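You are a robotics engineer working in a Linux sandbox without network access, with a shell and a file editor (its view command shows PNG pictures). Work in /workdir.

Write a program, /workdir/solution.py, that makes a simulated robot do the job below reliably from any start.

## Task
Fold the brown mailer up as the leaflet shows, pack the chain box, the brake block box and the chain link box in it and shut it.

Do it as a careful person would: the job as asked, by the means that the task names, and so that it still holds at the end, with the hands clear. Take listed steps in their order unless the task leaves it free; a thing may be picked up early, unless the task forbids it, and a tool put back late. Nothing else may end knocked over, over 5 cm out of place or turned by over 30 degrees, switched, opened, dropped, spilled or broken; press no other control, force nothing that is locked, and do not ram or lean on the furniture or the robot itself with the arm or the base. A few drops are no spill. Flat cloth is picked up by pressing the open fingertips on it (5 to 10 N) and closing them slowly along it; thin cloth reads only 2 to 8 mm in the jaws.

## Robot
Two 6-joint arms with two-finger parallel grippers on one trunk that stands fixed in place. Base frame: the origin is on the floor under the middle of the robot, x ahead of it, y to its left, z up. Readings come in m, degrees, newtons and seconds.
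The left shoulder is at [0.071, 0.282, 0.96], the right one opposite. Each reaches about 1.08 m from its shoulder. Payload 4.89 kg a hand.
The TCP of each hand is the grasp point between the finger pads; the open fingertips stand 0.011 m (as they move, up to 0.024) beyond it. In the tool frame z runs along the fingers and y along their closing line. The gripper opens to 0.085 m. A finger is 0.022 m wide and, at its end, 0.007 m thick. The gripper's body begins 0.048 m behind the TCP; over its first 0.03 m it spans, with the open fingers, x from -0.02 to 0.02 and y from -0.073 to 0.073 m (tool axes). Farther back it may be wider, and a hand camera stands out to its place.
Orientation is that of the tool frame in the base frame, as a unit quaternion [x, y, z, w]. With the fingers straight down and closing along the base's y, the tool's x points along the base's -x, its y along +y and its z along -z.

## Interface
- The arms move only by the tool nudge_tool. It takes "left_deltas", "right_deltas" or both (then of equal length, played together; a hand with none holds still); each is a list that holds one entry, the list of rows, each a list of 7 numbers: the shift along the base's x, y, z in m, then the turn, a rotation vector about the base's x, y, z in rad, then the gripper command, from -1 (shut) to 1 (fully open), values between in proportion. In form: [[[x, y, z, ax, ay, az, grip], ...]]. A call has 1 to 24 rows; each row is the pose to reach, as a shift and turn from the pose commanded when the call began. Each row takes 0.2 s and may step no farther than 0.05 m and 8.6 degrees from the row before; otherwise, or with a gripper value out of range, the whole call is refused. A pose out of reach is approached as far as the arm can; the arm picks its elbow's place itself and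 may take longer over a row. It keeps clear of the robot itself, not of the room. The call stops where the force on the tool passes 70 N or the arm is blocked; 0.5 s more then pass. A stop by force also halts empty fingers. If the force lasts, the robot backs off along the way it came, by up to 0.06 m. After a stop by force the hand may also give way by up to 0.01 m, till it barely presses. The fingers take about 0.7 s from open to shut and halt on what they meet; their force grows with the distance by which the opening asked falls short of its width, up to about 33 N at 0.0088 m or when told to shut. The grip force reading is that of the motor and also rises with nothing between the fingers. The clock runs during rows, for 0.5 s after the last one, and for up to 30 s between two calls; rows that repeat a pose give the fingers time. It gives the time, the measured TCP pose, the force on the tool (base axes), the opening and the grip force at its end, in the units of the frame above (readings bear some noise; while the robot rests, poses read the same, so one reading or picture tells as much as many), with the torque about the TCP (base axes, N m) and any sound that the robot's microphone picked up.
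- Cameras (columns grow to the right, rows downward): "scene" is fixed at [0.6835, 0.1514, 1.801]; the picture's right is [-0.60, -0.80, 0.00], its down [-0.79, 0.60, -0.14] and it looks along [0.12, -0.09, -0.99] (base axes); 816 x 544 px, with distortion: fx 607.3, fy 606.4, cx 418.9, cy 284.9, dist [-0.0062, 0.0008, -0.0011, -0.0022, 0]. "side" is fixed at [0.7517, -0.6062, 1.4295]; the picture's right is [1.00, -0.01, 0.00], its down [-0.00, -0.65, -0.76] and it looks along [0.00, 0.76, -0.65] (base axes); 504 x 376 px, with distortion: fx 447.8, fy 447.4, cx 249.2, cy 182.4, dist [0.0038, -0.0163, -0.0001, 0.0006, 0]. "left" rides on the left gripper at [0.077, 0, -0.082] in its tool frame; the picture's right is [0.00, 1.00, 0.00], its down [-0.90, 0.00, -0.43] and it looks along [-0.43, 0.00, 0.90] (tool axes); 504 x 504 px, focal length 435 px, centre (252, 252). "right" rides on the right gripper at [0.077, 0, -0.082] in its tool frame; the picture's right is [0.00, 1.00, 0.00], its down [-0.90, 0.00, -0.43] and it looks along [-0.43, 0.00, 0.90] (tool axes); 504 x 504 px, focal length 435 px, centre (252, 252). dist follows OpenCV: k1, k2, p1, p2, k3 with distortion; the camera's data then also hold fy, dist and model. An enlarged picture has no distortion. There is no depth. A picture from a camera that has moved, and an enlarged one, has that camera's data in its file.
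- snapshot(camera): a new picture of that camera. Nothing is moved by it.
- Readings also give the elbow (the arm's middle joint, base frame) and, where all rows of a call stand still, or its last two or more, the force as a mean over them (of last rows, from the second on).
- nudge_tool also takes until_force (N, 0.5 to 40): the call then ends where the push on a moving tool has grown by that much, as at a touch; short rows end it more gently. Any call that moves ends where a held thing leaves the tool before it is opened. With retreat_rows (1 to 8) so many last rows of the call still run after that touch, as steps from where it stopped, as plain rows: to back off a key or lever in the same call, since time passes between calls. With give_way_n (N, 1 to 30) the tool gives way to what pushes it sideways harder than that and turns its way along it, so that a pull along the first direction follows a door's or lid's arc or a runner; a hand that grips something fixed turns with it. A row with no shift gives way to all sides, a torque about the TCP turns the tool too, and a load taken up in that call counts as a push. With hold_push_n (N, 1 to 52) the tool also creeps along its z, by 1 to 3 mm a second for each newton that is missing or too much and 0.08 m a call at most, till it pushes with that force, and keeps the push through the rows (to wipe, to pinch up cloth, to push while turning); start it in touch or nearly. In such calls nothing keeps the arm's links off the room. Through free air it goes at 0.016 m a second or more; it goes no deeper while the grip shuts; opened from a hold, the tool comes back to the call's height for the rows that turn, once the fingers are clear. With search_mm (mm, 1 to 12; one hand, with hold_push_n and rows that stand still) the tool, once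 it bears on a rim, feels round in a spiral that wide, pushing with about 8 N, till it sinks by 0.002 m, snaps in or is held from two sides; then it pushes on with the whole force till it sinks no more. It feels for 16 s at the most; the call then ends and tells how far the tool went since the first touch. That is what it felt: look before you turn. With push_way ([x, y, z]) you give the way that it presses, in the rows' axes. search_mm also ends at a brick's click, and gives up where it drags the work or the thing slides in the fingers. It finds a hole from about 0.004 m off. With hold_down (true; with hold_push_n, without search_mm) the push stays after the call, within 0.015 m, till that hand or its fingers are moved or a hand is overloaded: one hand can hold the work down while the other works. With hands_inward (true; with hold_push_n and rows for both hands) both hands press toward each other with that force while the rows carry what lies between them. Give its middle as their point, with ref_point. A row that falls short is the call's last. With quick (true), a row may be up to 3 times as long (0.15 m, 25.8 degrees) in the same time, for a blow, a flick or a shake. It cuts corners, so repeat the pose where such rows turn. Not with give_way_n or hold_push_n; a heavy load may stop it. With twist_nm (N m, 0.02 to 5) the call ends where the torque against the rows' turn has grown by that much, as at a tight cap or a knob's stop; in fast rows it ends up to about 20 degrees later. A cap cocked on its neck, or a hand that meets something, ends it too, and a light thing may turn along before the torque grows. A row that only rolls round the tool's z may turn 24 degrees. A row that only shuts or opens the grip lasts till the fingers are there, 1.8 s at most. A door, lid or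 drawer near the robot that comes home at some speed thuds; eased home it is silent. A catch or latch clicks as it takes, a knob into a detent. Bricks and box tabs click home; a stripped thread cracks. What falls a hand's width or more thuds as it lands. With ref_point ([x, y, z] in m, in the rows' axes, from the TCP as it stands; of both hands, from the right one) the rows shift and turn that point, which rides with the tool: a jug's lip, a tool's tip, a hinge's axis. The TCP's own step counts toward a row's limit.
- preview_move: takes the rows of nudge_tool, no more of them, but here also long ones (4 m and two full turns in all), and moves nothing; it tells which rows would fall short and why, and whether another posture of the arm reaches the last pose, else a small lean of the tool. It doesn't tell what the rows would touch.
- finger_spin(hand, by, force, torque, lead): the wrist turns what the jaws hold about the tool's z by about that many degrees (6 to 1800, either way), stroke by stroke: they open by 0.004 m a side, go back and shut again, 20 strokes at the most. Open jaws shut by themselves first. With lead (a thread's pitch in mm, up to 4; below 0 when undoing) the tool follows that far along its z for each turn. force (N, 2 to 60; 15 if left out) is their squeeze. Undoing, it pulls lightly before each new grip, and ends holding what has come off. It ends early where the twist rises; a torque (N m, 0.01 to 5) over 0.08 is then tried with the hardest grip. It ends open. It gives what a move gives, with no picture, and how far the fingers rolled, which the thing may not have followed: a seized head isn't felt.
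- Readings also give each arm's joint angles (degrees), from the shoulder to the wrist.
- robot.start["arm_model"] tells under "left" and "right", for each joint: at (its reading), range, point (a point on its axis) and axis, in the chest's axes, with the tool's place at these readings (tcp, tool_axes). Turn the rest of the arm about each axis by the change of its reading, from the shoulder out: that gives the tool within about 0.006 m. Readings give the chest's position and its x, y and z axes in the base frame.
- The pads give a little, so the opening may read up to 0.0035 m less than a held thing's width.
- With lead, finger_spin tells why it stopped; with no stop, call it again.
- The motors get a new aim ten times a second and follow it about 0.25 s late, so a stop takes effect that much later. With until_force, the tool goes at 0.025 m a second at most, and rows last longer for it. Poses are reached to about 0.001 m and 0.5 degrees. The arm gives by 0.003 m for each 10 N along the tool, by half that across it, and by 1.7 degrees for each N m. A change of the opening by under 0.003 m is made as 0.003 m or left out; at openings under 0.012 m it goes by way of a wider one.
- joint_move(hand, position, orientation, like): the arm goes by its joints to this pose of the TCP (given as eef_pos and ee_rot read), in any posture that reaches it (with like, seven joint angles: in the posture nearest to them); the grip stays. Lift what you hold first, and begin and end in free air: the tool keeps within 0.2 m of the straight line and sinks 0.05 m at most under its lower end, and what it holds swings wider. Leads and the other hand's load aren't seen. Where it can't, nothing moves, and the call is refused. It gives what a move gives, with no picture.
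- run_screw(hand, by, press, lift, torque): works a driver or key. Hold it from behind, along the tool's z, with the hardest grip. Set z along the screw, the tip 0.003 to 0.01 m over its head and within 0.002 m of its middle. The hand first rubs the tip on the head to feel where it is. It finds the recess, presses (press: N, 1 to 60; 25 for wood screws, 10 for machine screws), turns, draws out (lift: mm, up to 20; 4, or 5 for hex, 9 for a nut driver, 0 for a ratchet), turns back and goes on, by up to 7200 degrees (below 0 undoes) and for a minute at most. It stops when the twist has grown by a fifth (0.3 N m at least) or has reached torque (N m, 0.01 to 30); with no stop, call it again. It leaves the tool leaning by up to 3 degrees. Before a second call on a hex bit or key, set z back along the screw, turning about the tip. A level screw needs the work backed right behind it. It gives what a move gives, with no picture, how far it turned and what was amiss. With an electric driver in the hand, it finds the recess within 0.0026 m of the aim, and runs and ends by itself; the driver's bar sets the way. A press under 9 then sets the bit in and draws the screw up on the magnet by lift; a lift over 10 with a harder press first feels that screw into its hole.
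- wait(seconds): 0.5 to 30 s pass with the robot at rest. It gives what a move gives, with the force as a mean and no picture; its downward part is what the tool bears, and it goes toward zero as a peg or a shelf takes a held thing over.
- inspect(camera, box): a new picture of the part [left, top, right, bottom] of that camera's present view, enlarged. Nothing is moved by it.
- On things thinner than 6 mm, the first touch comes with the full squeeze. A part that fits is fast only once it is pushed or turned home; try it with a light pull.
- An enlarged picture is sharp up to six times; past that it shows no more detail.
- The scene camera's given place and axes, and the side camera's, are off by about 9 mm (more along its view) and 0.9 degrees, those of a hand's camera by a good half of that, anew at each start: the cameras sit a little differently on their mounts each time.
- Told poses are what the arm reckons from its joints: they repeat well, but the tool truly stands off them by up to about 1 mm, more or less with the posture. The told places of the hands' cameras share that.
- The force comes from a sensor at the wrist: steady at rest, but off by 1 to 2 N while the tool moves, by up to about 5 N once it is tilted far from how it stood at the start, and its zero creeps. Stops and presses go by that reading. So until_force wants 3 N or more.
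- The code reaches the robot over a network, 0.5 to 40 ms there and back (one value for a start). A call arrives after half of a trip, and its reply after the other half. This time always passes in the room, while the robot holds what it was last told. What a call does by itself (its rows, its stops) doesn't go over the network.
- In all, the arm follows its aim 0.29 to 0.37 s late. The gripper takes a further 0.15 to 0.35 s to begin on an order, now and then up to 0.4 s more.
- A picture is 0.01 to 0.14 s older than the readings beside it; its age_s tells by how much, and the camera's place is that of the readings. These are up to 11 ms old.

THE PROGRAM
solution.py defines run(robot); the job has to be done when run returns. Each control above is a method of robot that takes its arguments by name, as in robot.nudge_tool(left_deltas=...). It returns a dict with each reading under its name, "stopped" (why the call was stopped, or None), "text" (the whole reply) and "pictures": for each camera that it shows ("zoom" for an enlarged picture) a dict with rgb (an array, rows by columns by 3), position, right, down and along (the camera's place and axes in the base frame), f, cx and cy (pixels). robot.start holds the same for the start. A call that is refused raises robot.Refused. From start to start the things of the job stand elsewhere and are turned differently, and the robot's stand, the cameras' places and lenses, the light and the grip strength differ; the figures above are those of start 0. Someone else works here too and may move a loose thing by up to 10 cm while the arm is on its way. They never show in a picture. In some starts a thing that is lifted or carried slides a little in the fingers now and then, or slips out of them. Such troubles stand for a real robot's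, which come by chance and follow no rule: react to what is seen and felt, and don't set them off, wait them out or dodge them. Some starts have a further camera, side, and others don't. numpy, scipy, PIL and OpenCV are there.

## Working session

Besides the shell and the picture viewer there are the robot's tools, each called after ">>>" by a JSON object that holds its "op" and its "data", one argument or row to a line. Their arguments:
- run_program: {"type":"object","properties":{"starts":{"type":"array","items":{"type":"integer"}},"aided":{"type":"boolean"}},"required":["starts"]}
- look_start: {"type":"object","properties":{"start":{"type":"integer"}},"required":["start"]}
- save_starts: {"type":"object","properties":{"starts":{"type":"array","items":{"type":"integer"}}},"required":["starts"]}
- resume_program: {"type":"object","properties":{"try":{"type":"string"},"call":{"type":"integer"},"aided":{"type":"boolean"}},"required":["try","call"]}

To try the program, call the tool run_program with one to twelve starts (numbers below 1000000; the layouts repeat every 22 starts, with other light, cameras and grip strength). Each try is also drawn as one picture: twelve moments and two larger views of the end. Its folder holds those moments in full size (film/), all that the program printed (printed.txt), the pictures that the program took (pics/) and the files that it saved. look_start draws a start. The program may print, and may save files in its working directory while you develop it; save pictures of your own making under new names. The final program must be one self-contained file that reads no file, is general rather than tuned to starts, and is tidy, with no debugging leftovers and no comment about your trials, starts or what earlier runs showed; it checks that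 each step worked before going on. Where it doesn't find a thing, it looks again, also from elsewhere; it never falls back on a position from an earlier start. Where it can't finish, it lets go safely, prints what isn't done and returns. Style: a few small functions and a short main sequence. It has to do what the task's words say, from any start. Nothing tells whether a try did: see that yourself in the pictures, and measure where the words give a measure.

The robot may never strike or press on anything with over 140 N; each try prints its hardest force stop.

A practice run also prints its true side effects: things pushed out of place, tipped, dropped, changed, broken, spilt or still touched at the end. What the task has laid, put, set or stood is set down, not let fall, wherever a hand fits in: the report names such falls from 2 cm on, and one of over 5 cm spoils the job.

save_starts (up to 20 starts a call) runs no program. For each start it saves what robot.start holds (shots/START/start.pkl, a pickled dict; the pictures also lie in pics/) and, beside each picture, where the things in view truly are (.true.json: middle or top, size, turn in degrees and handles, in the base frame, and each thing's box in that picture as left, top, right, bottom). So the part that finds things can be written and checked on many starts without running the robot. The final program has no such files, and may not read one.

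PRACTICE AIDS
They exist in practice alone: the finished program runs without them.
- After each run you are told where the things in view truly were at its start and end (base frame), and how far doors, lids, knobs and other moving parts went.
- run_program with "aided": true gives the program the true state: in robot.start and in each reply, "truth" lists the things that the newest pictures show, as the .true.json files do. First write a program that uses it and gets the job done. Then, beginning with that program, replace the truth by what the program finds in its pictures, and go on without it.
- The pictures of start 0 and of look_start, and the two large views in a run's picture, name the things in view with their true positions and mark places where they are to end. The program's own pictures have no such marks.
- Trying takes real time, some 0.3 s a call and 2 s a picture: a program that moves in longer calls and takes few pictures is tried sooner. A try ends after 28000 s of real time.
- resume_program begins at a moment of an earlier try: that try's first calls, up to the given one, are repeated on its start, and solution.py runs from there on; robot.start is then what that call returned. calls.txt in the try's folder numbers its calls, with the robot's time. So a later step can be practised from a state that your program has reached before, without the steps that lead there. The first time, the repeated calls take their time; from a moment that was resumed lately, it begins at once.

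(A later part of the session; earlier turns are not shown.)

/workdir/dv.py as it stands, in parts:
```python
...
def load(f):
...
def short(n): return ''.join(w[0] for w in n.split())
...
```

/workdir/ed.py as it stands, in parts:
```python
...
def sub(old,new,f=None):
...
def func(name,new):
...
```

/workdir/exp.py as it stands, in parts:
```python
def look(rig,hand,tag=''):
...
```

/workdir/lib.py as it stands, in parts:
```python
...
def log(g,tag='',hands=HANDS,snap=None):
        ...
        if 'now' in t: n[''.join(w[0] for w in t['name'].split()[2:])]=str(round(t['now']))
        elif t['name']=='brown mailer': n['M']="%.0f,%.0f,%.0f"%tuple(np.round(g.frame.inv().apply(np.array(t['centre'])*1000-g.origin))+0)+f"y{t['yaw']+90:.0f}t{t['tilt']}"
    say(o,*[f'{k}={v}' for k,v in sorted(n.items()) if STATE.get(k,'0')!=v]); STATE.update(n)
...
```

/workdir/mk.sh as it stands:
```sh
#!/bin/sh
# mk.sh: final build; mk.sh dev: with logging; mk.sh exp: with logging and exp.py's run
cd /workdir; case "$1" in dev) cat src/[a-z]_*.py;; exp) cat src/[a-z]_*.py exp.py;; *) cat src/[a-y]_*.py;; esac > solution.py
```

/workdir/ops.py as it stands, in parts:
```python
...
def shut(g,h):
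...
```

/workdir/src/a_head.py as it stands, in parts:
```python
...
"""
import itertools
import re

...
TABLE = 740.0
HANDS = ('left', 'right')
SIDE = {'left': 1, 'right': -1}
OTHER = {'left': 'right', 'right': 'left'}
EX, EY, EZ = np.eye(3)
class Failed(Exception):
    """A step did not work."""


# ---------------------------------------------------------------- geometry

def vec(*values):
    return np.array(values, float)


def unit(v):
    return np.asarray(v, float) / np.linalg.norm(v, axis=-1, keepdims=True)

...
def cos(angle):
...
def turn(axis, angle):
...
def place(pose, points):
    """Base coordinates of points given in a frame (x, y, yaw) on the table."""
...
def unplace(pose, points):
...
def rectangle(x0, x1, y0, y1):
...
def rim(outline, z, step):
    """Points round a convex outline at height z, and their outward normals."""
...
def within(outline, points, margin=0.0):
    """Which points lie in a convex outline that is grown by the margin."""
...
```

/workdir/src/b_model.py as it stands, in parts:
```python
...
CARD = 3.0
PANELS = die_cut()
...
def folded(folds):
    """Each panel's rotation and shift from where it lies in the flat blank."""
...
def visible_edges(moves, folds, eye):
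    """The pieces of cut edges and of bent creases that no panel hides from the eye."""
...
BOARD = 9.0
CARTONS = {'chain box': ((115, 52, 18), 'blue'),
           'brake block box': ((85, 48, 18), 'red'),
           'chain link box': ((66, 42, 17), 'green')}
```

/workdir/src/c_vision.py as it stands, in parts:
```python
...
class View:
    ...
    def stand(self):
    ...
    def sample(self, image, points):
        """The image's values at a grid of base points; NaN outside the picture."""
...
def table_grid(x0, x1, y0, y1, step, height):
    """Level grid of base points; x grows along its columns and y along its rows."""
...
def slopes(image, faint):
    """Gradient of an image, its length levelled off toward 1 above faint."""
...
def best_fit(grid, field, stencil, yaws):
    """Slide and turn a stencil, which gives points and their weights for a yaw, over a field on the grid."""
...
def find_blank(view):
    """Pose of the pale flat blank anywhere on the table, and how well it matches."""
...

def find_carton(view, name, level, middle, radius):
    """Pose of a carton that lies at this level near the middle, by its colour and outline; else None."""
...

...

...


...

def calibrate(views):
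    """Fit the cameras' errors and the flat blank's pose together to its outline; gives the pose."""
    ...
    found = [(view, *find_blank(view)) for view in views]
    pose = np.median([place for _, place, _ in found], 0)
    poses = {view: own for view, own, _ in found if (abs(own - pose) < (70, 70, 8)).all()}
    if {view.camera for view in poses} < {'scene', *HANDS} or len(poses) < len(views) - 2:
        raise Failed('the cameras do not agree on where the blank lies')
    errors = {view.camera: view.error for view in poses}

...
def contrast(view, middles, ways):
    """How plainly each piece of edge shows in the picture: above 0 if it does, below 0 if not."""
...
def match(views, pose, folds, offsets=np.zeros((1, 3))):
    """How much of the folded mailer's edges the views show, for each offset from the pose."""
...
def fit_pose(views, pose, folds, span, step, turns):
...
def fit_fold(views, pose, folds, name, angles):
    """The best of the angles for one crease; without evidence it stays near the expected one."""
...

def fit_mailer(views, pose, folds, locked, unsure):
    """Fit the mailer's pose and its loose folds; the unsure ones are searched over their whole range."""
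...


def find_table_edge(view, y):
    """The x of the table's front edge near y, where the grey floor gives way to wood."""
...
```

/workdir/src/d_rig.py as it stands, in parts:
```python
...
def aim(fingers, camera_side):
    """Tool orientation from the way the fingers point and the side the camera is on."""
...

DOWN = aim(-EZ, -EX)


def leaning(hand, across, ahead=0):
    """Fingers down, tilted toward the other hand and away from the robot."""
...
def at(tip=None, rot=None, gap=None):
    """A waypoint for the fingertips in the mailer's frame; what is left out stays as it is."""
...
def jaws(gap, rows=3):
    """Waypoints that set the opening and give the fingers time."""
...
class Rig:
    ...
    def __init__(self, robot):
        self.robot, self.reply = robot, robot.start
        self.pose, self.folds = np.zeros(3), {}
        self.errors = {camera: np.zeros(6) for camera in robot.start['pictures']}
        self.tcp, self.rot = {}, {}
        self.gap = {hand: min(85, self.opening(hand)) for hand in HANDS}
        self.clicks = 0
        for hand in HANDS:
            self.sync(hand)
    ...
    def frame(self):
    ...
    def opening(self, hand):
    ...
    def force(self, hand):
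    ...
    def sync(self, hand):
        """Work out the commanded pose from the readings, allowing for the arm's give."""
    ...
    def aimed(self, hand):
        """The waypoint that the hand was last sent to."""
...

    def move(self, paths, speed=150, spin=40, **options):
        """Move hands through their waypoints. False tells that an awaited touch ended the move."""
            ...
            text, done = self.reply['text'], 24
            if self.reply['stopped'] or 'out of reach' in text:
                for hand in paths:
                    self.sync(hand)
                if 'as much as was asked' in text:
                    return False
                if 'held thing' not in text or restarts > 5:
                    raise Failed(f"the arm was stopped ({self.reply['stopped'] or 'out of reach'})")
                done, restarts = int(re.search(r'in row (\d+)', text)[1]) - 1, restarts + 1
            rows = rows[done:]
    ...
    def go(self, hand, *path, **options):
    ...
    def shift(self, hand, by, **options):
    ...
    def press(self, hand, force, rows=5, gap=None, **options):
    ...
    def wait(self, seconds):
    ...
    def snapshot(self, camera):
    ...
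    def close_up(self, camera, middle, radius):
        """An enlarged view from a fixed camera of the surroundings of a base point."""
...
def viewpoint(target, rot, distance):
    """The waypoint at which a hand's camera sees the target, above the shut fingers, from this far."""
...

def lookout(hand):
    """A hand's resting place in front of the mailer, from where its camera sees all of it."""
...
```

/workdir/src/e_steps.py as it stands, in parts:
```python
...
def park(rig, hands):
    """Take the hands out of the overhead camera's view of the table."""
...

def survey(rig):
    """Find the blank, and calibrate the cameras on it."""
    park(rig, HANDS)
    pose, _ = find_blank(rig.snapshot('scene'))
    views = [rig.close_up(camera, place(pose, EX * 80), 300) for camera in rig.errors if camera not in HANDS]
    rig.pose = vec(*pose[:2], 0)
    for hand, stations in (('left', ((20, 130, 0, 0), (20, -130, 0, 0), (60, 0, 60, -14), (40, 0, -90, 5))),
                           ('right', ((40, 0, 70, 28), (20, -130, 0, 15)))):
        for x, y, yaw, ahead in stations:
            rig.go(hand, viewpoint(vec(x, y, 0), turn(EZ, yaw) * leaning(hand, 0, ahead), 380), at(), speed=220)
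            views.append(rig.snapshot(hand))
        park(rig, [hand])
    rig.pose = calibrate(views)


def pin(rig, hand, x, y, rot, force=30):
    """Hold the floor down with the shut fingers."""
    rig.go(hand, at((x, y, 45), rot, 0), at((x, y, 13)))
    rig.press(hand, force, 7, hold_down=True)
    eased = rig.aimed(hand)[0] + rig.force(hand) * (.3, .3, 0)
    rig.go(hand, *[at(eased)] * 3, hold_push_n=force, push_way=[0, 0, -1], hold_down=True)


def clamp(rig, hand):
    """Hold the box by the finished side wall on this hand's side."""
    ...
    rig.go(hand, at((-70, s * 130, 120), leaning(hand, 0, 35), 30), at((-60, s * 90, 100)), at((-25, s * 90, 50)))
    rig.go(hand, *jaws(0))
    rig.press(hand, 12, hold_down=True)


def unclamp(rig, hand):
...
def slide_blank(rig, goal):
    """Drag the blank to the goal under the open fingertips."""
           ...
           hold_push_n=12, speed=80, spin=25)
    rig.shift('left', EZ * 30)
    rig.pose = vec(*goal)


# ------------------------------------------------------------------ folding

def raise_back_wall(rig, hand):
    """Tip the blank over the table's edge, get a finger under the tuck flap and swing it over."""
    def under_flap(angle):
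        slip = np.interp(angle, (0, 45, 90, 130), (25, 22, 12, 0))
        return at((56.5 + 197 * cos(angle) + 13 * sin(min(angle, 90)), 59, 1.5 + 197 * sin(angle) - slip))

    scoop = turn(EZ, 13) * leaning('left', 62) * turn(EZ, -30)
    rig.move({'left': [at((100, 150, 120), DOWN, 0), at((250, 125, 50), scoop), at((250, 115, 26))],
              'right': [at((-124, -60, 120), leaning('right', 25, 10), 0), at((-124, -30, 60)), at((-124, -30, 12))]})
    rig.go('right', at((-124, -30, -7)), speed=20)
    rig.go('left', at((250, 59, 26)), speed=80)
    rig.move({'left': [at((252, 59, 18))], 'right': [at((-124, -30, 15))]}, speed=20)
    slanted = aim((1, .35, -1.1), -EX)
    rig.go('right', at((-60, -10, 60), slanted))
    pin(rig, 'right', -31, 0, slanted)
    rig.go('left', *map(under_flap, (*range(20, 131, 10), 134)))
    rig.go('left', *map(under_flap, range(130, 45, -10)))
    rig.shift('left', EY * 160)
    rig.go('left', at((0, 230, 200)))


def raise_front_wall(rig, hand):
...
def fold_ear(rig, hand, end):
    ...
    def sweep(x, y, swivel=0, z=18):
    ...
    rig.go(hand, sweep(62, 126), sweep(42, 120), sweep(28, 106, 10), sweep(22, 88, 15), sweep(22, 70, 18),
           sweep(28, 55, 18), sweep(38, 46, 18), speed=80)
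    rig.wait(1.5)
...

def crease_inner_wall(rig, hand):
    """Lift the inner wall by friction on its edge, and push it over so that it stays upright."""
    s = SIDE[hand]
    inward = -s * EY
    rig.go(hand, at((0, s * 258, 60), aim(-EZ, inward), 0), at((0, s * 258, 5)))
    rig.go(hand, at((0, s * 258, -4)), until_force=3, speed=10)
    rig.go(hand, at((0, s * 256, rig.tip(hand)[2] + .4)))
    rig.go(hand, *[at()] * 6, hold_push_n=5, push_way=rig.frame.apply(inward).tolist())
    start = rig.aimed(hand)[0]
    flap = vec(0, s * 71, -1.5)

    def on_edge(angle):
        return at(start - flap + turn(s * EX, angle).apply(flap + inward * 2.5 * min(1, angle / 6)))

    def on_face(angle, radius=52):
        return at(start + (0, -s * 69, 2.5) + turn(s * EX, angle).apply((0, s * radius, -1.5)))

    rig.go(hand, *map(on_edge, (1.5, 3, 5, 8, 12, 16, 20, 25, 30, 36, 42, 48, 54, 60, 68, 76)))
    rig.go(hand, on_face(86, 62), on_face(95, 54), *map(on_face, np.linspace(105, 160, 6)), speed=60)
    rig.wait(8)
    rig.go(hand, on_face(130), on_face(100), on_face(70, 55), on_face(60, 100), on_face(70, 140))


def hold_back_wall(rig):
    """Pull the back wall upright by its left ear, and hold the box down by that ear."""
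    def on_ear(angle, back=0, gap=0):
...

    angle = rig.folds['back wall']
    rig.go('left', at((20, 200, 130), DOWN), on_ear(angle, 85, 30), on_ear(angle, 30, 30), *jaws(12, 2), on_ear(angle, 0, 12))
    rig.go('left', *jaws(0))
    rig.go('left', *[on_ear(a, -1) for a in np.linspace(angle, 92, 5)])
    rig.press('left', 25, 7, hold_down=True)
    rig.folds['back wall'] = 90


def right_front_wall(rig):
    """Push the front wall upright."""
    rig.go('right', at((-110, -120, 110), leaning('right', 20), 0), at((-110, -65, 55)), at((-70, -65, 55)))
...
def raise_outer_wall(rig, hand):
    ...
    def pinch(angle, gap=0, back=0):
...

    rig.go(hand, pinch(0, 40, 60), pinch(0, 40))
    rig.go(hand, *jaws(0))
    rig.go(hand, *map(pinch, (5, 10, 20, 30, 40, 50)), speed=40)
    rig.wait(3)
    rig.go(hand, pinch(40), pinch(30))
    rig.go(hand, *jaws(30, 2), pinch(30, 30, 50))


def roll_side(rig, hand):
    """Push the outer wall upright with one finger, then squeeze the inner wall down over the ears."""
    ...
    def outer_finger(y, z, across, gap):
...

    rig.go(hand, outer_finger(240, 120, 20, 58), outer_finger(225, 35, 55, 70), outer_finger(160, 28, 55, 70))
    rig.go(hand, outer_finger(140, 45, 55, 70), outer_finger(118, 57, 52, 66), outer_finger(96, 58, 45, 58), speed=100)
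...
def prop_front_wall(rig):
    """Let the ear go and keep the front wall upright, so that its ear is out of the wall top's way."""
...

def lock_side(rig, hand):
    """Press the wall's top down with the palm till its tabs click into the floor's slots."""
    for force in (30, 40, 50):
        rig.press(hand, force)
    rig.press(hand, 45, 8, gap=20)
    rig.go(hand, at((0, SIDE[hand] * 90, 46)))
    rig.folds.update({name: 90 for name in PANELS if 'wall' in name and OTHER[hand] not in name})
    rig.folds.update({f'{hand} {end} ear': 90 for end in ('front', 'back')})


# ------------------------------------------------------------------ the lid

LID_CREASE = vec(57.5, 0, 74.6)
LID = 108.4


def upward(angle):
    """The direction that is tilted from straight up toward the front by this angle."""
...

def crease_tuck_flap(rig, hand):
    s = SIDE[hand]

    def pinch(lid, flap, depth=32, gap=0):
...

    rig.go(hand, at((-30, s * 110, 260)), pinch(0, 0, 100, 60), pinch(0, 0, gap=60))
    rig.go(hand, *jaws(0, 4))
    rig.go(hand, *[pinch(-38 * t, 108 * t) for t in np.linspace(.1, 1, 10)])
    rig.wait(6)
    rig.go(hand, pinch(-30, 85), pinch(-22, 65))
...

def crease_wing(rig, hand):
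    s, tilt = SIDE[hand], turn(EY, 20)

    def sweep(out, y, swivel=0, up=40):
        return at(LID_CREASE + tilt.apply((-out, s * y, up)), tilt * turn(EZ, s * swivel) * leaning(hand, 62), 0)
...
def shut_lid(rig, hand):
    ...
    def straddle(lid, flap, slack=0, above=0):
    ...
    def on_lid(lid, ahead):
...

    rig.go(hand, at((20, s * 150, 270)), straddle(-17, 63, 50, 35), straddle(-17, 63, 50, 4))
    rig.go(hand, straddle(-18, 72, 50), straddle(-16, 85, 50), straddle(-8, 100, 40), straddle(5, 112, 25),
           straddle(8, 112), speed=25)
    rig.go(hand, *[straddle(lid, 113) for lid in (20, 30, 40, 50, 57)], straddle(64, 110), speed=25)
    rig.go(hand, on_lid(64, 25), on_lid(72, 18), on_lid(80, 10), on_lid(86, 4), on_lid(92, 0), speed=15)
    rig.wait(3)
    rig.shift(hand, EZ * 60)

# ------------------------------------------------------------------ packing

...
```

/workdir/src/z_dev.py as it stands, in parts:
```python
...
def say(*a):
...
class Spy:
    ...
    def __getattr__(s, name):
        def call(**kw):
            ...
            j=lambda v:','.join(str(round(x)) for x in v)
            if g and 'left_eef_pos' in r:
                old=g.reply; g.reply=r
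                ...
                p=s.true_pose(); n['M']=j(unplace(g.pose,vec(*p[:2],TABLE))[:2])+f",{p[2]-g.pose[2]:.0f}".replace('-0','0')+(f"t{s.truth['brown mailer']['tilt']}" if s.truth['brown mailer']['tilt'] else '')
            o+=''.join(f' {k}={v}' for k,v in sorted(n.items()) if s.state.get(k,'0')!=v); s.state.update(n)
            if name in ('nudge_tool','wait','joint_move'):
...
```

View /workdir/tmp/m.jpg

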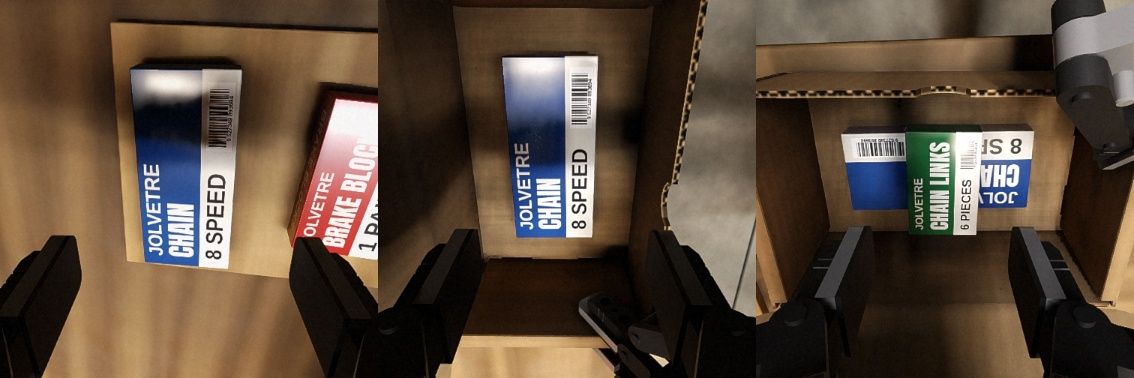

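```bash
cd /workdir && cp -r src tmp/src_063 && cp exp.py tmp/exp_063.py && echo > exp.py && python3 - <<'E'
from ed import *
sub('''    """A step did not work."""
''','''    """A step did not work."""


class Lost(Failed):
    """A carton is not in sight, or no longer in the fingers."""


def need(condition, complaint, trouble=Failed):
    if not condition:
        raise trouble(complaint)
''')
func('find_carton','''
def find_carton(view, name, level, middle, radius, step):
    """Pose of a carton that lies at this level near the middle, and how well its colour and outline match."""
    (length, width, height), colour = CARTONS[name]
    x, y, reach = *middle[:2], radius + length / 2 + 45
    grid = table_grid(x - reach, x + reach, y - reach, y + reach, step, level + height)
    red, green, blue = np.moveaxis(np.log(view.sample(cv2.GaussianBlur(view.rgb, (0, 0), .8), grid) + 12), 2, 0)
    tint = {'red': np.minimum(red + blue - 2 * green, red - blue),
            'green': np.minimum(green - red + .1, green - blue),
            'blue': np.minimum(blue - red, 2 * (blue - green))}[colour]
    across, along = np.moveaxis(slopes(cv2.GaussianBlur(red - blue, (0, 0), .8), .04 * step), 2, 0)
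    field = np.dstack([across ** 2, along ** 2, 2 * across * along, np.nan_to_num(np.clip(tint / .15 - .4, 0, 1))])
    outline = rectangle(-length / 2, length / 2, -width / 2, width / 2)
    edge, normals = rim(outline, 0, step)
    area = table_grid(-90, 90, -60, 60, step, 0).reshape(-1, 3)
    area = area[within(outline, area, 24)]
    face, ring = within(outline, area), ~within(outline, area, 10)
    weights = np.zeros((len(edge) + len(area), 4))
    weights[len(edge):, 3] = face / face.sum() - 2 * ring / ring.sum()

    def stencil(yaw):
        a, b, _ = turn(EZ, yaw).apply(normals).T
        weights[:len(edge), :3] = np.column_stack([a * a, b * b, a * b]) / len(edge)
        return np.vstack([edge, area]), weights

    return best_fit(grid, field, stencil, np.arange(0, 180, step + 1))
''')
func('calibrate',open('src/c_vision.py').read().split('def calibrate')[1].split('\n\n\n')[0].join(['def calibrate','']).replace('''[place for _, place, _ in found]''','[own for _, own, _ in found]').replace('''    if {view.camera for view in poses} < {'scene', *HANDS} or len(poses) < len(views) - 2:
        raise Failed('the cameras do not agree on where the blank lies')
''','''    need({view.camera for view in poses} >= {'scene', *HANDS} and len(poses) >= len(views) - 2,
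         'the cameras do not agree on where the blank lies')
'''))
func('fit_mailer','''
def fit_mailer(views, pose, folds, loose, unsure, span):
    """Fit the mailer's pose and its loose folds; the unsure ones are searched over their whole range."""
    folds = dict(folds)
    pose = fit_pose(views, pose, folds, span, 2.5, np.linspace(-.25, .25, span // 5 * 2 + 1) * span)
    for name in unsure:
        folds[name] = fit_fold(views, pose, folds, name, np.arange(-36, 110, 1.5))
    for step in (1.2, .5):
        for name in loose:
            folds[name] = fit_fold(views, pose, folds, name, folds[name] + step * np.arange(-5, 6))
        pose = fit_pose(views, pose, folds, 4 * step, step, step * np.arange(-1.5, 2, .5))
    return pose, folds


def clarity(views, pose, folds):
    """By what share the pose matches better than poses a little beside it."""
    beside = np.array([turn(EZ, angle).apply(EX * 9) for angle in range(45, 360, 90)])
    best = match(views, pose, folds)[0]
    return (best - match(views, pose, folds, beside).mean()) / max(best, 100)
''')
sub('''        self.pose, self.folds = np.zeros(3), {}
''','''        self.pose, self.folds, self.locked = np.zeros(3), {'lid': 0}, set()
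''')
sub('''        self.clicks = 0
''','''        self.clicks, self.loaded = 0, False
''')
sub('''            if self.reply['stopped'] or 'out of reach' in text:
                for hand in paths:
                    self.sync(hand)
                if 'as much as was asked' in text:
                    return False
                if 'held thing' not in text or restarts > 5:
                    raise Failed(f"the arm was stopped ({self.reply['stopped'] or 'out of reach'})")
''','''            halted = self.reply['stopped'] or 'out of reach' in text
            for hand in paths if halted else ():
                self.sync(hand)
            self.check_load()
            if halted:
                if 'as much as was asked' in text:
                    return False
                need('held thing' in text and restarts < 6, f"the arm stopped: {self.reply['stopped'] or 'out of reach'}")
''')
sub('''    def move(self, paths''','''    def check_load(self):
        """Fingers that have reached the opening they were sent to hold no carton."""
        if self.loaded:
            self.loaded = self.opening('right') > self.gap['right'] + 1.5
            need(self.loaded, 'the carton is not in the fingers', Lost)

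    def move(self, paths''')
s=open('src/d_rig.py').read()
s=s[:s.index('def lookout')]+'''def lookout(hand, bearing):
    """A hand's resting place in front of the mailer, from where its camera sees all of it."""
    s = SIDE[hand]
    return viewpoint(vec(10, s * 30, 40), turn(EZ, -s * bearing) * leaning(hand, 0, 20), 430)


'''
open('src/d_rig.py','w').write(s)
sub('''def pin(rig, hand, x, y, rot, force=30):''','''def look(rig, hand, expected=()):
    """Update the mailer's pose and folds from a free hand's camera and the overhead one."""
    rig.folds.update(expected)
    loose = [name for name in rig.folds if name not in rig.locked]
    for bearing, span, unsure in ((40, 25, expected), (25, 50, loose), (55, 110, loose)):
        rig.go(hand, lookout(hand, bearing), at())
        views = [rig.snapshot(hand), rig.close_up('scene', place(rig.pose, (20, 0, 40)), 205 + span)]
        pose, folds = fit_mailer(views, rig.pose, rig.folds, loose, unsure, span)
        if clarity(views, pose, folds) > .6:
            rig.pose, rig.folds = pose, folds
            return
    raise Failed('the mailer cannot be made out')


def pin(rig, hand, x, y, rot, force=30):''')
sub('''hold_push_n=force, push_way=[0, 0, -1], hold_down=True)
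''','''hold_push_n=force, push_way=[0, 0, -1], hold_down=True)
    need(rig.force(hand)[2] > force / 2, 'the fingers do not bear on the floor of the mailer')
''')
sub('''    rig.go(hand, *jaws(0))
    rig.press(hand, 12, hold_down=True)
''','''    need(pinches(rig, hand, 3), f'the {hand} wall is not between the fingers')
    rig.press(hand, 12, hold_down=True)
''')
sub('''def clamp(rig, hand):''','''def pinches(rig, hand, layers):
    """Shut the fingers, and tell whether so many layers of card are between them."""
    rig.go(hand, *jaws(0, 4))
    return abs(rig.opening(hand) - layers * CARD - 1) < 2.6


def clamp(rig, hand):''')
E
cat > t4.py <<'E'
from dv import *
rng=np.random.default_rng(1); R=[];W=[]
for f in sorted(glob.glob(sys.argv[1])):
    if 'cal' in f or 'carton' in f: continue
    d=load(f); tp,tf=d['true_pose'],d['true_folds']; V=d['views'][:2]
    locked=[k for h in HANDS if tf.get(h+' wall top',0)>80 for k in PANELS if ('wall' in k or 'ear' in k) and OTHER[h] not in k]
    tf={k:90 if k in locked else tf[k] for k in PANELS if k in locked or k in tf and 'top' not in k and (abs(tf[k])>8 or k=='lid')}
    loose=[k for k in tf if k not in locked]
    unsure=[k for k in loose if abs(tf[k]-d['folds'].get(k,0))>15]; t0=time.time()
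    p,fo=fit_mailer(V,tp+rng.uniform(-1,1,3)*(18,18,4),tf,loose,unsure,25); t=time.time()-t0
    q,fq=fit_mailer(V,tp+turn(EZ,rng.choice([0,90,180,270,45,200])).apply(EX*rng.uniform(40,90)),tf,loose,unsure,25)
    print(f.split('/v_')[1][:-4],p-tp,{short(k):round(fo[k]-tf[k]) for k in tf if abs(fo[k]-tf[k])>3} or '',round(clarity(V,p,fo),2),round(match(V,p,fo)[0]),'x',round(clarity(V,q,fq),2),round(match(V,q,fq)[0]),end=' | ')
print(t)
E
export OMP_NUM_THREADS=1; (python3 t4.py 'runs/063_start1/v_*' > tmp/a.txt &  python3 t4.py 'runs/063_start5/v_*' > tmp/b.txt; wait); cat tmp/a.txt tmp/b.txt
```

```text
027_flat [-0.9 -0.6 -0.1]  1.18 212 x 0.3 -4 | 044_back [-0.3  0.5  0.2]  1.2 199 x 0.25 -11 | 053_pin [-0.2  0.4  0.3]  1.16 191 x 0.24 -10 | 061_front [-0.9  0.8  0.2]  1.03 238 x 1.14 111 | 069_ear [-1.5  0.2  0.4]  1.07 246 x 0.31 -9 | 077_ear [-0.7  0.1  0.3]  1.02 257 x 1.28 92 | 089_inner [-0.5  0.3  0.3]  0.98 296 x 0.79 156 | 099_pin [-2.3  0.1  0.3] {'lbe': 7} 1.04 234 x 1.31 100 | 107_ear [-1.6  1.   0.3] {'lbe': 8} 1.03 265 x 0.42 0 | 115_ear [-1.1  0.8 -0. ] {'lbe': 8} 0.98 281 x 0.37 19 | 127_inner [-1.   2.4 -0.5]  0.9 293 x 0.61 47 | 132_free [-0.9  0.8  0. ] {'lbe': -6} 0.92 320 x 0.77 52 | 140_earheld [-0.4  1.1 -0.3] {'liw': 4} 0.87 347 x 0.47 7 | 152_outer [-0.   1.1 -0.2] {'row': -4} 0.83 334 x 0.57 71 | 175_locked [-0.9  1.3  0.1]  0.86 253 x 0.51 29 | 185_outer [-0.8 -0.3  0.5] {'low': -5} 0.91 256 x 1.04 107 | 205_locked [-0.8  1.5  0.5]  0.92 237 x 0.57 15 | 212_moved [-1.2  0.8  0.2]  0.9 246 x 0.54 32 | 222_tuck [-0.5  1.   0.5]  0.91 272 x 0.95 98 | 230_clamp [-1.3  0.4  0.3]  0.84 247 x 0.28 85 | 273_packed [-0.6  1.4  0.2]  0.83 246 x 1.02 78 | 281_wing [-1.5  0.8  0.2]  0.81 263 x 0.62 60 | 289_clamp [-0.9  1.2  0.7]  0.86 265 x 1.03 93 |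 297_wing [-1.3  1.3  0.6]  0.88 307 x 0.8 169 | 302_free [-0.9  1.3  0.3]  0.88 351 x 1.12 88 | 312_shut [-3.   0.9  1. ] {'tf': 18, 'lw': -7, 'rw': -8} 0.94 291 x 1.09 94 | 2.1831483840942383
028_flat [ 0.4 -0.1  0.6]  1.15 215 x 0.32 -2 | 045_back [ 0.4 -0.2  0.5]  1.2 197 x 0.2 -9 | 054_pin [ 0.5 -0.4 -0.3]  1.15 194 x 0.25 -7 | 062_front [ 0.9 -0.5  0.5]  1.04 244 x 1.11 94 | 070_ear [ 0.5 -0.4  0.2]  1.05 257 x 0.25 -10 | 078_ear [ 0.5 -0.9  0.3]  1.02 270 x 1.3 106 | 090_inner [ 0.7 -2.1  0.6]  1.0 286 x 0.91 161 | 100_pin [0.6 1.2 0.3]  1.06 265 x 1.19 93 | 108_ear [ 0.8 -0.3  0.3]  1.04 257 x 0.49 7 | 116_ear [0.7 0.8 0.6] {'lbe': 5, 'liw': 3} 0.97 273 x 0.41 22 | 128_inner [0.3 0.4 0.5] {'lbe': 4} 0.92 300 x 0.54 44 | 133_free [0.6 0.3 0.6]  0.92 332 x 0.64 43 | 141_earheld [-0.1  0.4  0.1] {'lfe': -4, 'lbe': -4, 'liw': 4, 'rfe': -4} 0.88 346 x 0.51 20 | 153_outer [1.5 0.7 0.5] {'liw': 4, 'row': -11} 0.83 337 x 0.85 94 | 177_locked [ 1.1  1.3 -0.4] {'lbe': 4} 0.8 249 x 0.49 26 | 187_outer [1.  0.4 0.1] {'low': -6} 0.9 264 x 1.0 97 | 207_locked [1.7 0.7 0.1]  0.85 221 x 0.27 12 | 214_moved [1.9 0.5 0.9]  0.85 254 x 0.59 32 | 224_tuck [2.5 0.9 0.6]  0.84 246 x 0.87 85 | 232_clamp [-0.8 -0.3  0.5]  0.8 213 x 0.25 54 | 276_packed [ 0.6  0.2 -0.2]  0.79 208 x 0.59 44 | 284_wing [1.  0.8 0.1]  0.78 241 x 0.55 43 | 292_clamp [2.6 0.5 0.9]  0.85 233 x 0.53 28 | 300_wing [1.2 1.3 0.6]  0.83 257 x 0.82 122 | 305_free [ 1.6 -0.4 -0. ]  0.81 299 x 0.74 49 | 315_shut [-0.5  0.1  0.5] {'l': 3, 'tf': 16, 'rw': -8} 0.95 293 x 1.13 100 | 2.1582388877868652
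```

```bash
cd /workdir && python3 - <<'E'
from ed import *
func('clarity','''
def clarity(views, pose, folds):
    """How plainly the edges show where they should be; those along X or those along Y, whichever show less."""
    shown, lengthwise = [], []
    for view in views:
        middles, ways = visible_edges(folded(folds), folds, unplace(pose, view.stand()[0]))
        values = contrast(view, place(pose, middles)[None], turn(EZ, pose[2]).apply(ways))[0]
        shown.extend(values[values != 0])
        lengthwise.extend(abs(ways[values != 0, 1]) < .7)
    return min(np.mean(shown, where=np.equal(lengthwise, kind)) for kind in (True, False))
''')
E
sed -i "s/print(f.split.*/R.append(clarity(V,p,fo)); W.append(clarity(V,q,fq))/; s/^print(t)/print(np.rint(np.array([R,W])*100).astype(int))/" t4.py
export OMP_NUM_THREADS=1; (python3 t4.py 'runs/063_start1/v_*' > tmp/a.txt &  python3 t4.py 'runs/063_start5/v_*' > tmp/b.txt; wait); cat tmp/a.txt tmp/b.txt
```

```text
[[ 63  50  49  50  46  45  47  29  33  36  37  40  39  39  30  31  31  35  38  32  35  37  40  43  47  43]
 [-11  -7 -10 -14  -6  -4  20   4  -6  -7  -3  -9  -5  -6  -7  14   0  -4  10  12  -3   1   8  19  -1  15]]
[[ 64  51  45  45  43  45  46  27  33  35  38  42  42  39  32  33  28  41  40  37  38  43  42  43  50  49]
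 [-10  -5  -9 -11  -8  -6  19   4  -9  -6  -4 -13  -1  -1 -11  10   4  -4   6   7  -2  -8  -5   5  -4  15]]
```

```bash
cd /workdir && python3 - <<'E'
from ed import *
sub('''    for bearing, span, unsure in ((40, 25, expected), (25, 50, loose), (55, 110, loose)):''','''    for bearing, span, unsure, least in ((40, 25, expected, .23), (25, 50, loose, .2), (50, 110, loose, .14)):''')
sub('''        if clarity(views, pose, folds) > .6:''','''        if clarity(views, pose, folds) > least:''')
func('survey','''
def survey(rig):
    """Find the blank, and calibrate the cameras on it."""
    park(rig, HANDS)
    fixed = sorted(set(rig.errors) - set(HANDS))
    for camera in (fixed * 3)[:3]:
        pose, score = find_blank(rig.snapshot(camera))
        if score < .45:
            continue
        views = [rig.close_up(camera, place(pose, EX * 80), 300) for camera in fixed]
        rig.pose = vec(*pose[:2], 0)
        for hand, stations in (('left', ((20, 130, 0, 0), (20, -130, 0, 0), (60, 0, 60, -14), (40, 0, -90, 5))),
                               ('right', ((40, 0, 70, 28), (20, -130, 0, 15)))):
            for x, y, yaw, ahead in stations:
                rig.go(hand, viewpoint(vec(x, y, 0), turn(EZ, yaw) * leaning(hand, 0, ahead), 380), at(), speed=220)
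                views.append(rig.snapshot(hand))
            park(rig, [hand])
        with contextlib.suppress(Failed):
            rig.pose = calibrate(views)
            return
    raise Failed('the flat mailer is not found')
''')
sub('import itertools\n','import contextlib\nimport itertools\n')
sub('''    rig.shift('left', EZ * 30)
    rig.pose = vec(*goal)
''','''    rig.shift('left', EZ * 30)
    rig.pose = rig.pose + .9 * (goal - rig.pose)


def place_blank(rig):
    """Bring the blank square to the table's edge, its front wall overhanging, and clear of the cartons."""
    park(rig, HANDS)
    view = rig.snapshot('scene')
    goal = vec(find_table_edge(view, rig.pose[1]) + 76, 215, 0)
    for name in CARTONS:
        pose, score = find_carton(view, name, BOARD, *RIGHT_REACH, 3)
        if score > .6:
            x, y, _ = place(pose, rim(rectangle(-85, 85, -50, 50), 0, 10)[0]).T
            goal[1] = max(goal[1], *y + np.interp(x - goal[0], (80, 160), (270, 175)))
    for _ in range(5):
        way = goal - rig.pose
        if (abs(way) < (6, 10, 3)).all():
            return
        slide_blank(rig, goal + np.clip(.15 * way, -10, 10))
        look(rig, 'left')
    raise Failed('the blank does not slide to the edge of the table')
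''')
sub('''# ------------------------------------------------------------------ folding
''','''# ------------------------------------------------------------------ folding

def fold(rig, hand, panel, rest, step, *details):
    """Repeat a folding step until the pictures show the panel resting near this angle."""
    for _ in range(3):
        step(rig, hand, *details)
        look(rig, hand, {panel: rest})
        if rig.folds[panel] * np.sign(rest) > abs(rest) - 8 - abs(rest) / 8:
            return
    raise Failed(f'the {panel} does not stay folded')

''')
sub('''    scoop = turn(EZ, 13)''','''    place_blank(rig)
    scoop = turn(EZ, 13)''')
sub('''    rig.go('left', at((0, 230, 200)))
''','''    rig.go('left', at((0, 230, 200)))
    rig.go('right', at((-31, 0, 30)), at((-20, -10, 50)), at((20, -20, 50), leaning('right', 35, 5)))
''')
sub('''sweep(28, 55, 18), sweep(38, 46, 18), speed=80)''','''sweep(28, 55, 18), sweep(39.5 + 1.5 * end, 46, 18), speed=80)''')
func('crease_inner_wall','''
def crease_inner_wall(rig, hand):
    """Lift the inner wall by friction on its edge, and push it over so that it stays upright."""
    s, first = SIDE[hand], max(0, rig.folds.get(f'{hand} inner wall', 0))
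    inward, flap, y = -s * EY, vec(0, s * 71, -1.5), s * (189 + 69 * cos(first))
    rig.go(hand, at((0, y, 90), aim(-EZ, inward), 0), at((0, y, 5)))
    rig.go(hand, at((0, y, -4)), until_force=3, speed=10)
    rig.go(hand, at((0, y - s * 2, rig.tip(hand)[2] + .4)))
    rig.go(hand, *[at()] * 7, hold_push_n=5, push_way=rig.frame.apply(inward).tolist())
    crease = rig.aimed(hand)[0] - turn(s * EX, first).apply(flap)

    def on_edge(angle):
        return at(crease + turn(s * EX, first + angle).apply(flap + inward * 2.5 * min(1, angle / 6)))

    def on_face(angle, radius=52):
        return at(vec(0, s * 185, 3) + turn(s * EX, angle).apply((0, s * radius, -1.5)))

    rig.go(hand, *map(on_edge, (1.5, 3, 5, 8, 12, 16, *np.arange(20, 77 - first, 5.6))))
    rig.go(hand, on_face(86, 62), on_face(95, 54), *map(on_face, np.linspace(105, 160, 6)), speed=60)
    rig.wait(8)
    rig.go(hand, on_face(130), on_face(100), on_face(70, 55), on_face(60, 100), on_face(70, 140))
''')
sub('''    angle = rig.folds['back wall']
    rig.go('left', at((20, 200, 130), DOWN), on_ear(angle, 85, 30), on_ear(angle, 30, 30), *jaws(12, 2), on_ear(angle, 0, 12))
    rig.go('left', *jaws(0))
    rig.go('left', *[on_ear(a, -1) for a in np.linspace(angle, 92, 5)])
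    rig.press('left', 25, 7, hold_down=True)
    rig.folds['back wall'] = 90
''','''    angle = rig.folds['back wall']
    rig.go('left', at((20, 200, 130), DOWN), on_ear(angle, 85, 30), on_ear(angle, 30, 30), *jaws(12, 2),
           on_ear(angle, 0, 12))
    need(pinches(rig, 'left', 1), 'the ear is not between the fingers')
    rig.go('left', *[on_ear(a, -1) for a in np.linspace(angle, 92, 5)])
    rig.press('left', 25, 7, hold_down=True)
    look(rig, 'right', {'back wall': 90})
    need(rig.folds['back wall'] > 80, 'the back wall is not upright')
''')
sub('''    rig.go(hand, pinch(0, 40, 60), pinch(0, 40))
    rig.go(hand, *jaws(0))
    rig.go(hand, *map(pinch, (5, 10, 20, 30, 40, 50)), speed=40)
''','''    first = max(0, rig.folds.get(f'{hand} outer wall', 0))
    rig.go(hand, pinch(first, 40, 60), pinch(first, 40))
    need(pinches(rig, hand, 1), 'the inner wall is not between the fingers')
    rig.go(hand, *map(pinch, np.linspace(first + 5, 50, 6)), speed=40)
''')
func('lock_side','''
def lock_side(rig, hand):
    """Press the wall's top down with the palm till its tabs click into the floor's slots; ends clamping the wall."""
    for force in (30, 40, 50):
        rig.press(hand, force)
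    rig.press(hand, 45, 8, gap=20)
    for _ in range(3):
        if rig.clicks < 2:
            rig.press(hand, 52, 8, gap=0)
            rig.press(hand, 52, 8, gap=20)
    need(rig.clicks >= 2, f'the tabs of the {hand} wall do not click home')
    rig.go(hand, at(rig.tip(hand)), at(rig.tip(hand) * (1, 1, 0) + EZ * 46))
    rig.locked.update(name for name in PANELS if re.search('wall|ear', name) and OTHER[hand] not in name)
    rig.folds.update(dict.fromkeys(rig.locked, 90))
''')
sub('''; ends clamping the wall."""''','''."""''')
sub('''    rig.go(hand, outer_finger(240, 120, 20, 58)''','''    rig.clicks = 0
    rig.go(hand, outer_finger(240, 120, 20, 58)''')
sub('''def crease_tuck_flap(rig, hand):
    s = SIDE[hand]
''','''def lean_lid_back(rig, hand):
    """Bend the lid back, to make room for the hand that packs."""
    rot = leaning(hand, 0, 50)
    arc = [at(LID_CREASE + 90 * upward(angle) + (-9, 0, 0), rot, 0) for angle in range(0, -45, -11)]
    rig.go(hand, at((-20, 0, 190), rot, 0), at((30, 0, 165)), *arc)
    rig.wait(4)
    rig.go(hand, *arc[::-1], at((-20, 0, 190)))


def crease_tuck_flap(rig, hand):
    """Pinch the flap from above and turn it in past square."""
    s, first = SIDE[hand], (rig.folds['lid'], rig.folds.get('tuck flap', 0))
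''')
sub('''    rig.go(hand, at((-30, s * 110, 260)), pinch(0, 0, 100, 60), pinch(0, 0, gap=60))
    rig.go(hand, *jaws(0, 4))
    rig.go(hand, *[pinch(-38 * t, 108 * t) for t in np.linspace(.1, 1, 10)])
''','''    rig.go(hand, at((0, s * 110, 290)), pinch(*first, 100, 60), pinch(*first, gap=60))
    need(pinches(rig, hand, 1), 'the tuck flap is not between the fingers')
    rig.go(hand, *[pinch(*angles) for angles in np.linspace(first, (-38, 108), 11)])
''')
sub('''def crease_wing(rig, hand):
    s, tilt = SIDE[hand], turn(EY, 20)
''','''def crease_wing(rig, hand):
    """Sweep one of the lid's wings in past square."""
    s, tilt = SIDE[hand], turn(EY, 4 - rig.folds['lid'])
''')
sub('''    rig.go(hand, at((20, s * 150, 270)), straddle(-17, 63, 50, 35), straddle(-17, 63, 50, 4))
    rig.go(hand, straddle(-18, 72, 50), straddle(-16, 85, 50), straddle(-8, 100, 40), straddle(5, 112, 25),
           straddle(8, 112), speed=25)
    rig.go(hand, *[straddle(lid, 113) for lid in (20, 30, 40, 50, 57)], straddle(64, 110), speed=25)
    rig.go(hand, on_lid(64, 25), on_lid(72, 18), on_lid(80, 10), on_lid(86, 4), on_lid(92, 0), speed=15)
''','''    lid, flap = rig.folds['lid'], rig.folds['tuck flap']
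    if lid < 60:
        need(lid < 20, 'the tuck flap has missed the box')
        rig.go(hand, at((20, s * 150, 270)), straddle(lid, flap, 50, 35), straddle(lid, flap, 50, 4))
        rig.go(hand, straddle(lid - 2, 72, 50), straddle(lid, 85, 50), straddle(-8, 100, 40), straddle(5, 112, 25),
               straddle(8, 112), speed=25)
        rig.go(hand, *[straddle(angle, 113) for angle in (20, 30, 40, 50, 57)], straddle(64, 110), speed=25)
    else:
        rig.go(hand, on_lid(64, 25))
    rig.go(hand, on_lid(64, 25), on_lid(72, 18), on_lid(80, 10), on_lid(86, 4), on_lid(92, 0), speed=15)
''')
sub('''    rig.wait(3)
    rig.shift(hand, EZ * 60)
''','''    rig.wait(3)
    rig.shift(hand, EZ * 60)
    rig.folds['tuck flap'] = 90
''')
s=open('src/e_steps.py').read()
open('src/e_steps.py','w').write(s[:s.index('# ------------------------------------------------------------------ packing')])
sub('''DOWN = aim(-EZ, -EX)
''','''DOWN = aim(-EZ, -EX)
RIGHT_AXIS = vec(60, -420)  # the right arm swings about this upright
RIGHT_REACH = vec(830, -80), 340  # middle and half width of the part of the table that it serves
''')
E
cat > src/f_pack.py <<'E'
# ------------------------------------------------------------------ packing

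CARRY_HEIGHT = 110


def search_carton(rig, name, from_above):
    """Rough pose of a carton, by the overhead camera or by the right hand's camera from far up."""
    if from_above:
        park(rig, ['right'])
    else:
        middle = unplace(rig.pose, vec(*RIGHT_REACH[0], TABLE))
        rig.go('right', viewpoint(middle, rig.frame.inv() * leaning('right', 10, 10), 520), at())
    pose, score = find_carton(rig.snapshot('scene' if from_above else 'right'), name, BOARD, *RIGHT_REACH, 3)
    need(score > .6, f'the {name} is not in sight', Lost)
    return pose


def spot_carton(rig, name, levels):
    """Pose and level of a carton that lies under the right hand."""
    view, below = rig.snapshot('right'), place(rig.pose, rig.tip('right'))
    pose, score, level = max(((*find_carton(view, name, level, below, 60, 1.5), level) for level in levels),
                             key=lambda found: found[1])
    need(score > .75, f'the {name} is not under the hand', Lost)
    return pose, level


def in_mailer(rig, name, pose):
    length, width, _ = CARTONS[name][0]
    edge, _ = rim(rectangle(-length / 2, length / 2, -width / 2, width / 2), 0, 5)
    return within(PANELS['floor'][3], unplace(rig.pose, place(pose, edge)), 5).all()


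def over_carton(rig, pose, height, gap=None):
    """The waypoint at this height over a carton; at the end of the arm's reach the hand leans outward."""
    outward = vec(*pose[:2] - RIGHT_AXIS, 0)
    lean = np.clip((np.linalg.norm(outward) - 905) / 4.5, 0, 35)
    rot = rig.frame.inv() * turn(np.cross(outward, EZ), lean) * turn(EZ, (pose[2] + 70) % 180 - 70) * DOWN
    return at(unplace(rig.pose, place(pose, EZ * 18)) - rot.apply(EZ) * (height - 18) / cos(lean), rot, gap)


def pick_carton(rig, name, pose, clearance):
    """Close in on a carton, looking on the way; feel for what it lies on and grip it this far above that."""
    width, level = CARTONS[name][0][1], BOARD
    for height in (100, 34):
        rig.go('right', over_carton(rig, pose, max(level, BOARD) + height, width + 20), at())
        pose, level = spot_carton(rig, name, (0, BOARD, BOARD + 18))
    rig.go('right', over_carton(rig, pose, max(level, BOARD) + 30))
    rig.go('right', over_carton(rig, pose, level - 12), until_force=4, speed=18)
    need(rig.tip('right')[2] < level + 16, f'the fingers do not get round the {name}', Lost)
    rig.go('right', at(rig.tip('right') + EZ * clearance), *jaws(width - 4, 4))
    rig.loaded = True
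    rig.go('right', over_carton(rig, pose, CARRY_HEIGHT), speed=100)
    return pose


def set_down(rig, spot):
    """Lower the carton till it is borne and let it go; False if something stops it well above the spot."""
    above = rig.aimed('right')[0]
    rig.go('right', spot, until_force=6, speed=22)
    if rig.tip('right')[2] < spot[0][2] + 28:
        rig.loaded = False
        rig.go('right', at(rig.tip('right')), *jaws(rig.opening('right') + 6, 4))
    rig.go('right', at(above), at(), speed=100)
    return not rig.loaded


def pack(rig, name, level, yaw, clearance):
    """Lay a carton in the mailer at this level, finding it anew whenever it was moved or has slipped."""
    for attempt in range(8):
        try:
            pose = search_carton(rig, name, attempt % 3 < 2)
            if not in_mailer(rig, name, pose):
                pose = pick_carton(rig, name, pose, clearance)
                rig.go('right', at((-12, -170, CARRY_HEIGHT), turn(EZ, yaw) * DOWN), at((-4, -10, CARRY_HEIGHT)))
                if not set_down(rig, at((0, -10, level))):
                    rig.go('right', at((-12, -170, CARRY_HEIGHT)), over_carton(rig, pose, CARRY_HEIGHT))
                    need(set_down(rig, over_carton(rig, pose, 0)), f'the {name} cannot be set down')
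                pose, _ = spot_carton(rig, name, [level])
            if in_mailer(rig, name, pose):
                return
        except Lost as trouble:
            print(f'Looking again: {trouble}.')
        finally:
            leave_mailer(rig)
    raise Failed(f'the {name} is not packed')


def leave_mailer(rig):
    """Raise the right hand and take it out from under the lid."""
    x, y, z = rig.aimed('right')[0]
    rig.go('right', at((x, y, max(z, CARRY_HEIGHT))), at((x - 20, min(y, -170), max(z, CARRY_HEIGHT))))


E
cat > src/g_main.py <<'E'
# -------------------------------------------------------------- the sequence

def raise_ends(rig):
    fold(rig, 'left', 'back wall', 55, raise_back_wall)
    pin(rig, 'right', 25, -20, leaning('right', 35, 5))
    fold(rig, 'left', 'front wall', 80, raise_front_wall)


def fold_ears(rig):
    """Each hand folds the ears on its side and creases its inner wall, while the other holds the floor down."""
    for hand in HANDS:
        fold(rig, hand, f'{hand} front ear', 90, fold_ear, -1)
        fold(rig, hand, f'{hand} back ear', 90, fold_ear, 1)
        fold(rig, hand, f'{hand} inner wall', 89, crease_inner_wall)
        rig.shift(OTHER[hand], EZ * 100)
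        if hand == 'left':
            rig.move({'left': [at((-30, 150, 130), leaning('left', 20), 0)], 'right': [at((0, -190, 120))]})
            rig.go('left', at((0, 10, 110)))
            pin(rig, 'left', 0, 8, leaning('left', 20))
        look(rig, 'right')


def lock_sides(rig):
    hold_back_wall(rig)
    right_front_wall(rig)
    fold(rig, 'right', 'right outer wall', 26, raise_outer_wall)
    roll_side(rig, 'right')
    prop_front_wall(rig)
    lock_side(rig, 'right')
    need(pinches(rig, 'right', 3), 'the right wall is not between the fingers')
    rig.press('right', 15, hold_down=True)
    rig.go('left', at((-95, 60, 55)))
    look(rig, 'left')
    fold(rig, 'left', 'left outer wall', 26, raise_outer_wall)
    roll_side(rig, 'left')
    lock_side(rig, 'left')
    unclamp(rig, 'left')


def change_hands(rig, holder):
    clamp(rig, holder)
    unclamp(rig, OTHER[holder])
    look(rig, OTHER[holder])


def pack_cartons(rig):
    draw_box_near(rig)
    fold(rig, 'left', 'lid', -20, lean_lid_back)
    change_hands(rig, 'left')
    pack(rig, 'chain box', CARD, 90, 8)
    pack(rig, 'brake block box', CARD + 18, 0, 2)
    pack(rig, 'chain link box', CARD + 36, 0, 2)
    look(rig, 'right')


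def shut_mailer(rig):
    fold(rig, 'right', 'right wing', 94, crease_wing)
    change_hands(rig, 'right')
    fold(rig, 'left', 'tuck flap', 61, crease_tuck_flap)
    fold(rig, 'left', 'left wing', 94, crease_wing)
    unclamp(rig, 'right')
    look(rig, 'right')
    fold(rig, 'left', 'lid', 90, shut_lid)
    need(rig.folds['lid'] > 84, 'the lid does not stay shut')


def let_go(rig):
    """Set down what is carried, open the fingers and take both hands clear."""
    for hand in reversed(HANDS):
        with contextlib.suppress(Failed, rig.robot.Refused):
            rig.sync(hand)
            if rig.loaded:
                set_down(rig, at(rig.tip(hand) * (1, 1, 0)))
            tip, rot, _ = rig.aimed(hand)
            if tip[2] < 280:
                back = tip - rot.apply(EZ * 80)
                rig.go(hand, *jaws(min(85, rig.opening(hand) + 15)), at(back), at(back + EZ * 100), speed=80)
            park(rig, [hand])


STAGES = {'finding the mailer': survey,
          'raising its front and back walls': raise_ends,
          'folding its ears in': fold_ears,
          'locking its side walls': lock_sides,
          'packing the three boxes': pack_cartons,
          'shutting the lid': shut_mailer}


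def run(robot):
    rig, left_to_do = Rig(robot), list(STAGES)
    try:
        while left_to_do:
            STAGES[left_to_do[0]](rig)
            left_to_do.pop(0)
        print('The mailer is folded, packed and shut.')
    except (Failed, robot.Refused) as trouble:
        print(f"Stopped: {trouble}. Not done: {', '.join(left_to_do)}.")
    let_go(rig)
E
python3 - <<'E'
import os; os.chdir('/workdir')
from ed import *
sub('''def search_carton(''','''def draw_box_near(rig):
    """Slide the box, by the wall that the right hand clamps, to where that hand can reach into it."""
    y = RIGHT_AXIS[1] + np.sqrt(880 ** 2 - (rig.pose[0] - RIGHT_AXIS[0]) ** 2)
    way = EY * min(0, y - rig.pose[1])
    rig.go('right', at(rig.tip('right')))
    rig.shift('right', rig.frame.inv().apply(way), speed=60)
    rig.pose = rig.pose + way
    rig.press('right', 15, hold_down=True)
    look(rig, 'left')


def search_carton(''')
E
cat >> src/z_dev.py <<'E'
        global RIG; RIG=s
_clar=clarity
def clarity(views,pose,folds):
    c=_clar(views,pose,folds); s=RIG.robot; tf=s.true_folds(); dump(RIG,views,'look',fit=(pose,folds))
    if tf: say(f"  fit {c:.2f}",*[f"{short(k)}{folds[k]-tf[k]:+.0f}" for k in folds if k in tf and abs(folds[k]-tf[k])>3.5],*([pose-s.true_pose()] if abs(pose-s.true_pose()).max()>2 else []))
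    else: say(f"  fit {c:.2f}",pose,*[f"{short(k)}={folds[k]:.0f}" for k in folds if k not in RIG.locked])
    return c
_fc=find_carton
def find_carton(view,name,level,*a):
    p,sc=_fc(view,name,level,*a); t=RIG.robot.truth.get(name); dump(RIG,[view],'carton',name=name); e=p.copy()
    if t: e-=vec(t['centre'][0]*1000,t['centre'][1]*1000,t['yaw']); e[2]=(e[2]+90)%180-90
    say(f"  {short(name)}@{level:.0f} {sc:.2f}",e); return p,sc
E
python3 - <<'E'
import os; os.chdir('/workdir')
from ed import *
sub('''            o+=''.join(f' {k}={v}\'''','''            for k in CARTONS:
                t=s.truth.get(k)
                if g and t and t['call']==s.n and 'left_eef_pos' in r:
                    key=(tuple(t['centre']),t['tilt'])
                    if s.state.setdefault(k,key)!=key: o+=f" {short(k)}=({j(unplace(g.pose,vec(*t['centre'])*1000))})"+(f"t{t['tilt']}" if t['tilt'] else ''); s.state[k]=key
            o+=''.join(f' {k}={v}\'''')
E
cat > exp.py <<'E'
def run(robot):
    rig=Rig(robot)
    try:
        survey(rig); rig.pose=vec(720,150,0)
        for n,l,a,c in zip(CARTONS,(3,21,39),(90,0,0),(8,2,2)): pack(rig,n,l,a,c)
    except (Failed,robot.Refused) as e: print('FAILED',e)
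    let_go(rig)
E
sh mk.sh exp; python3 -c "import solution"
```

```text
(no output)
```

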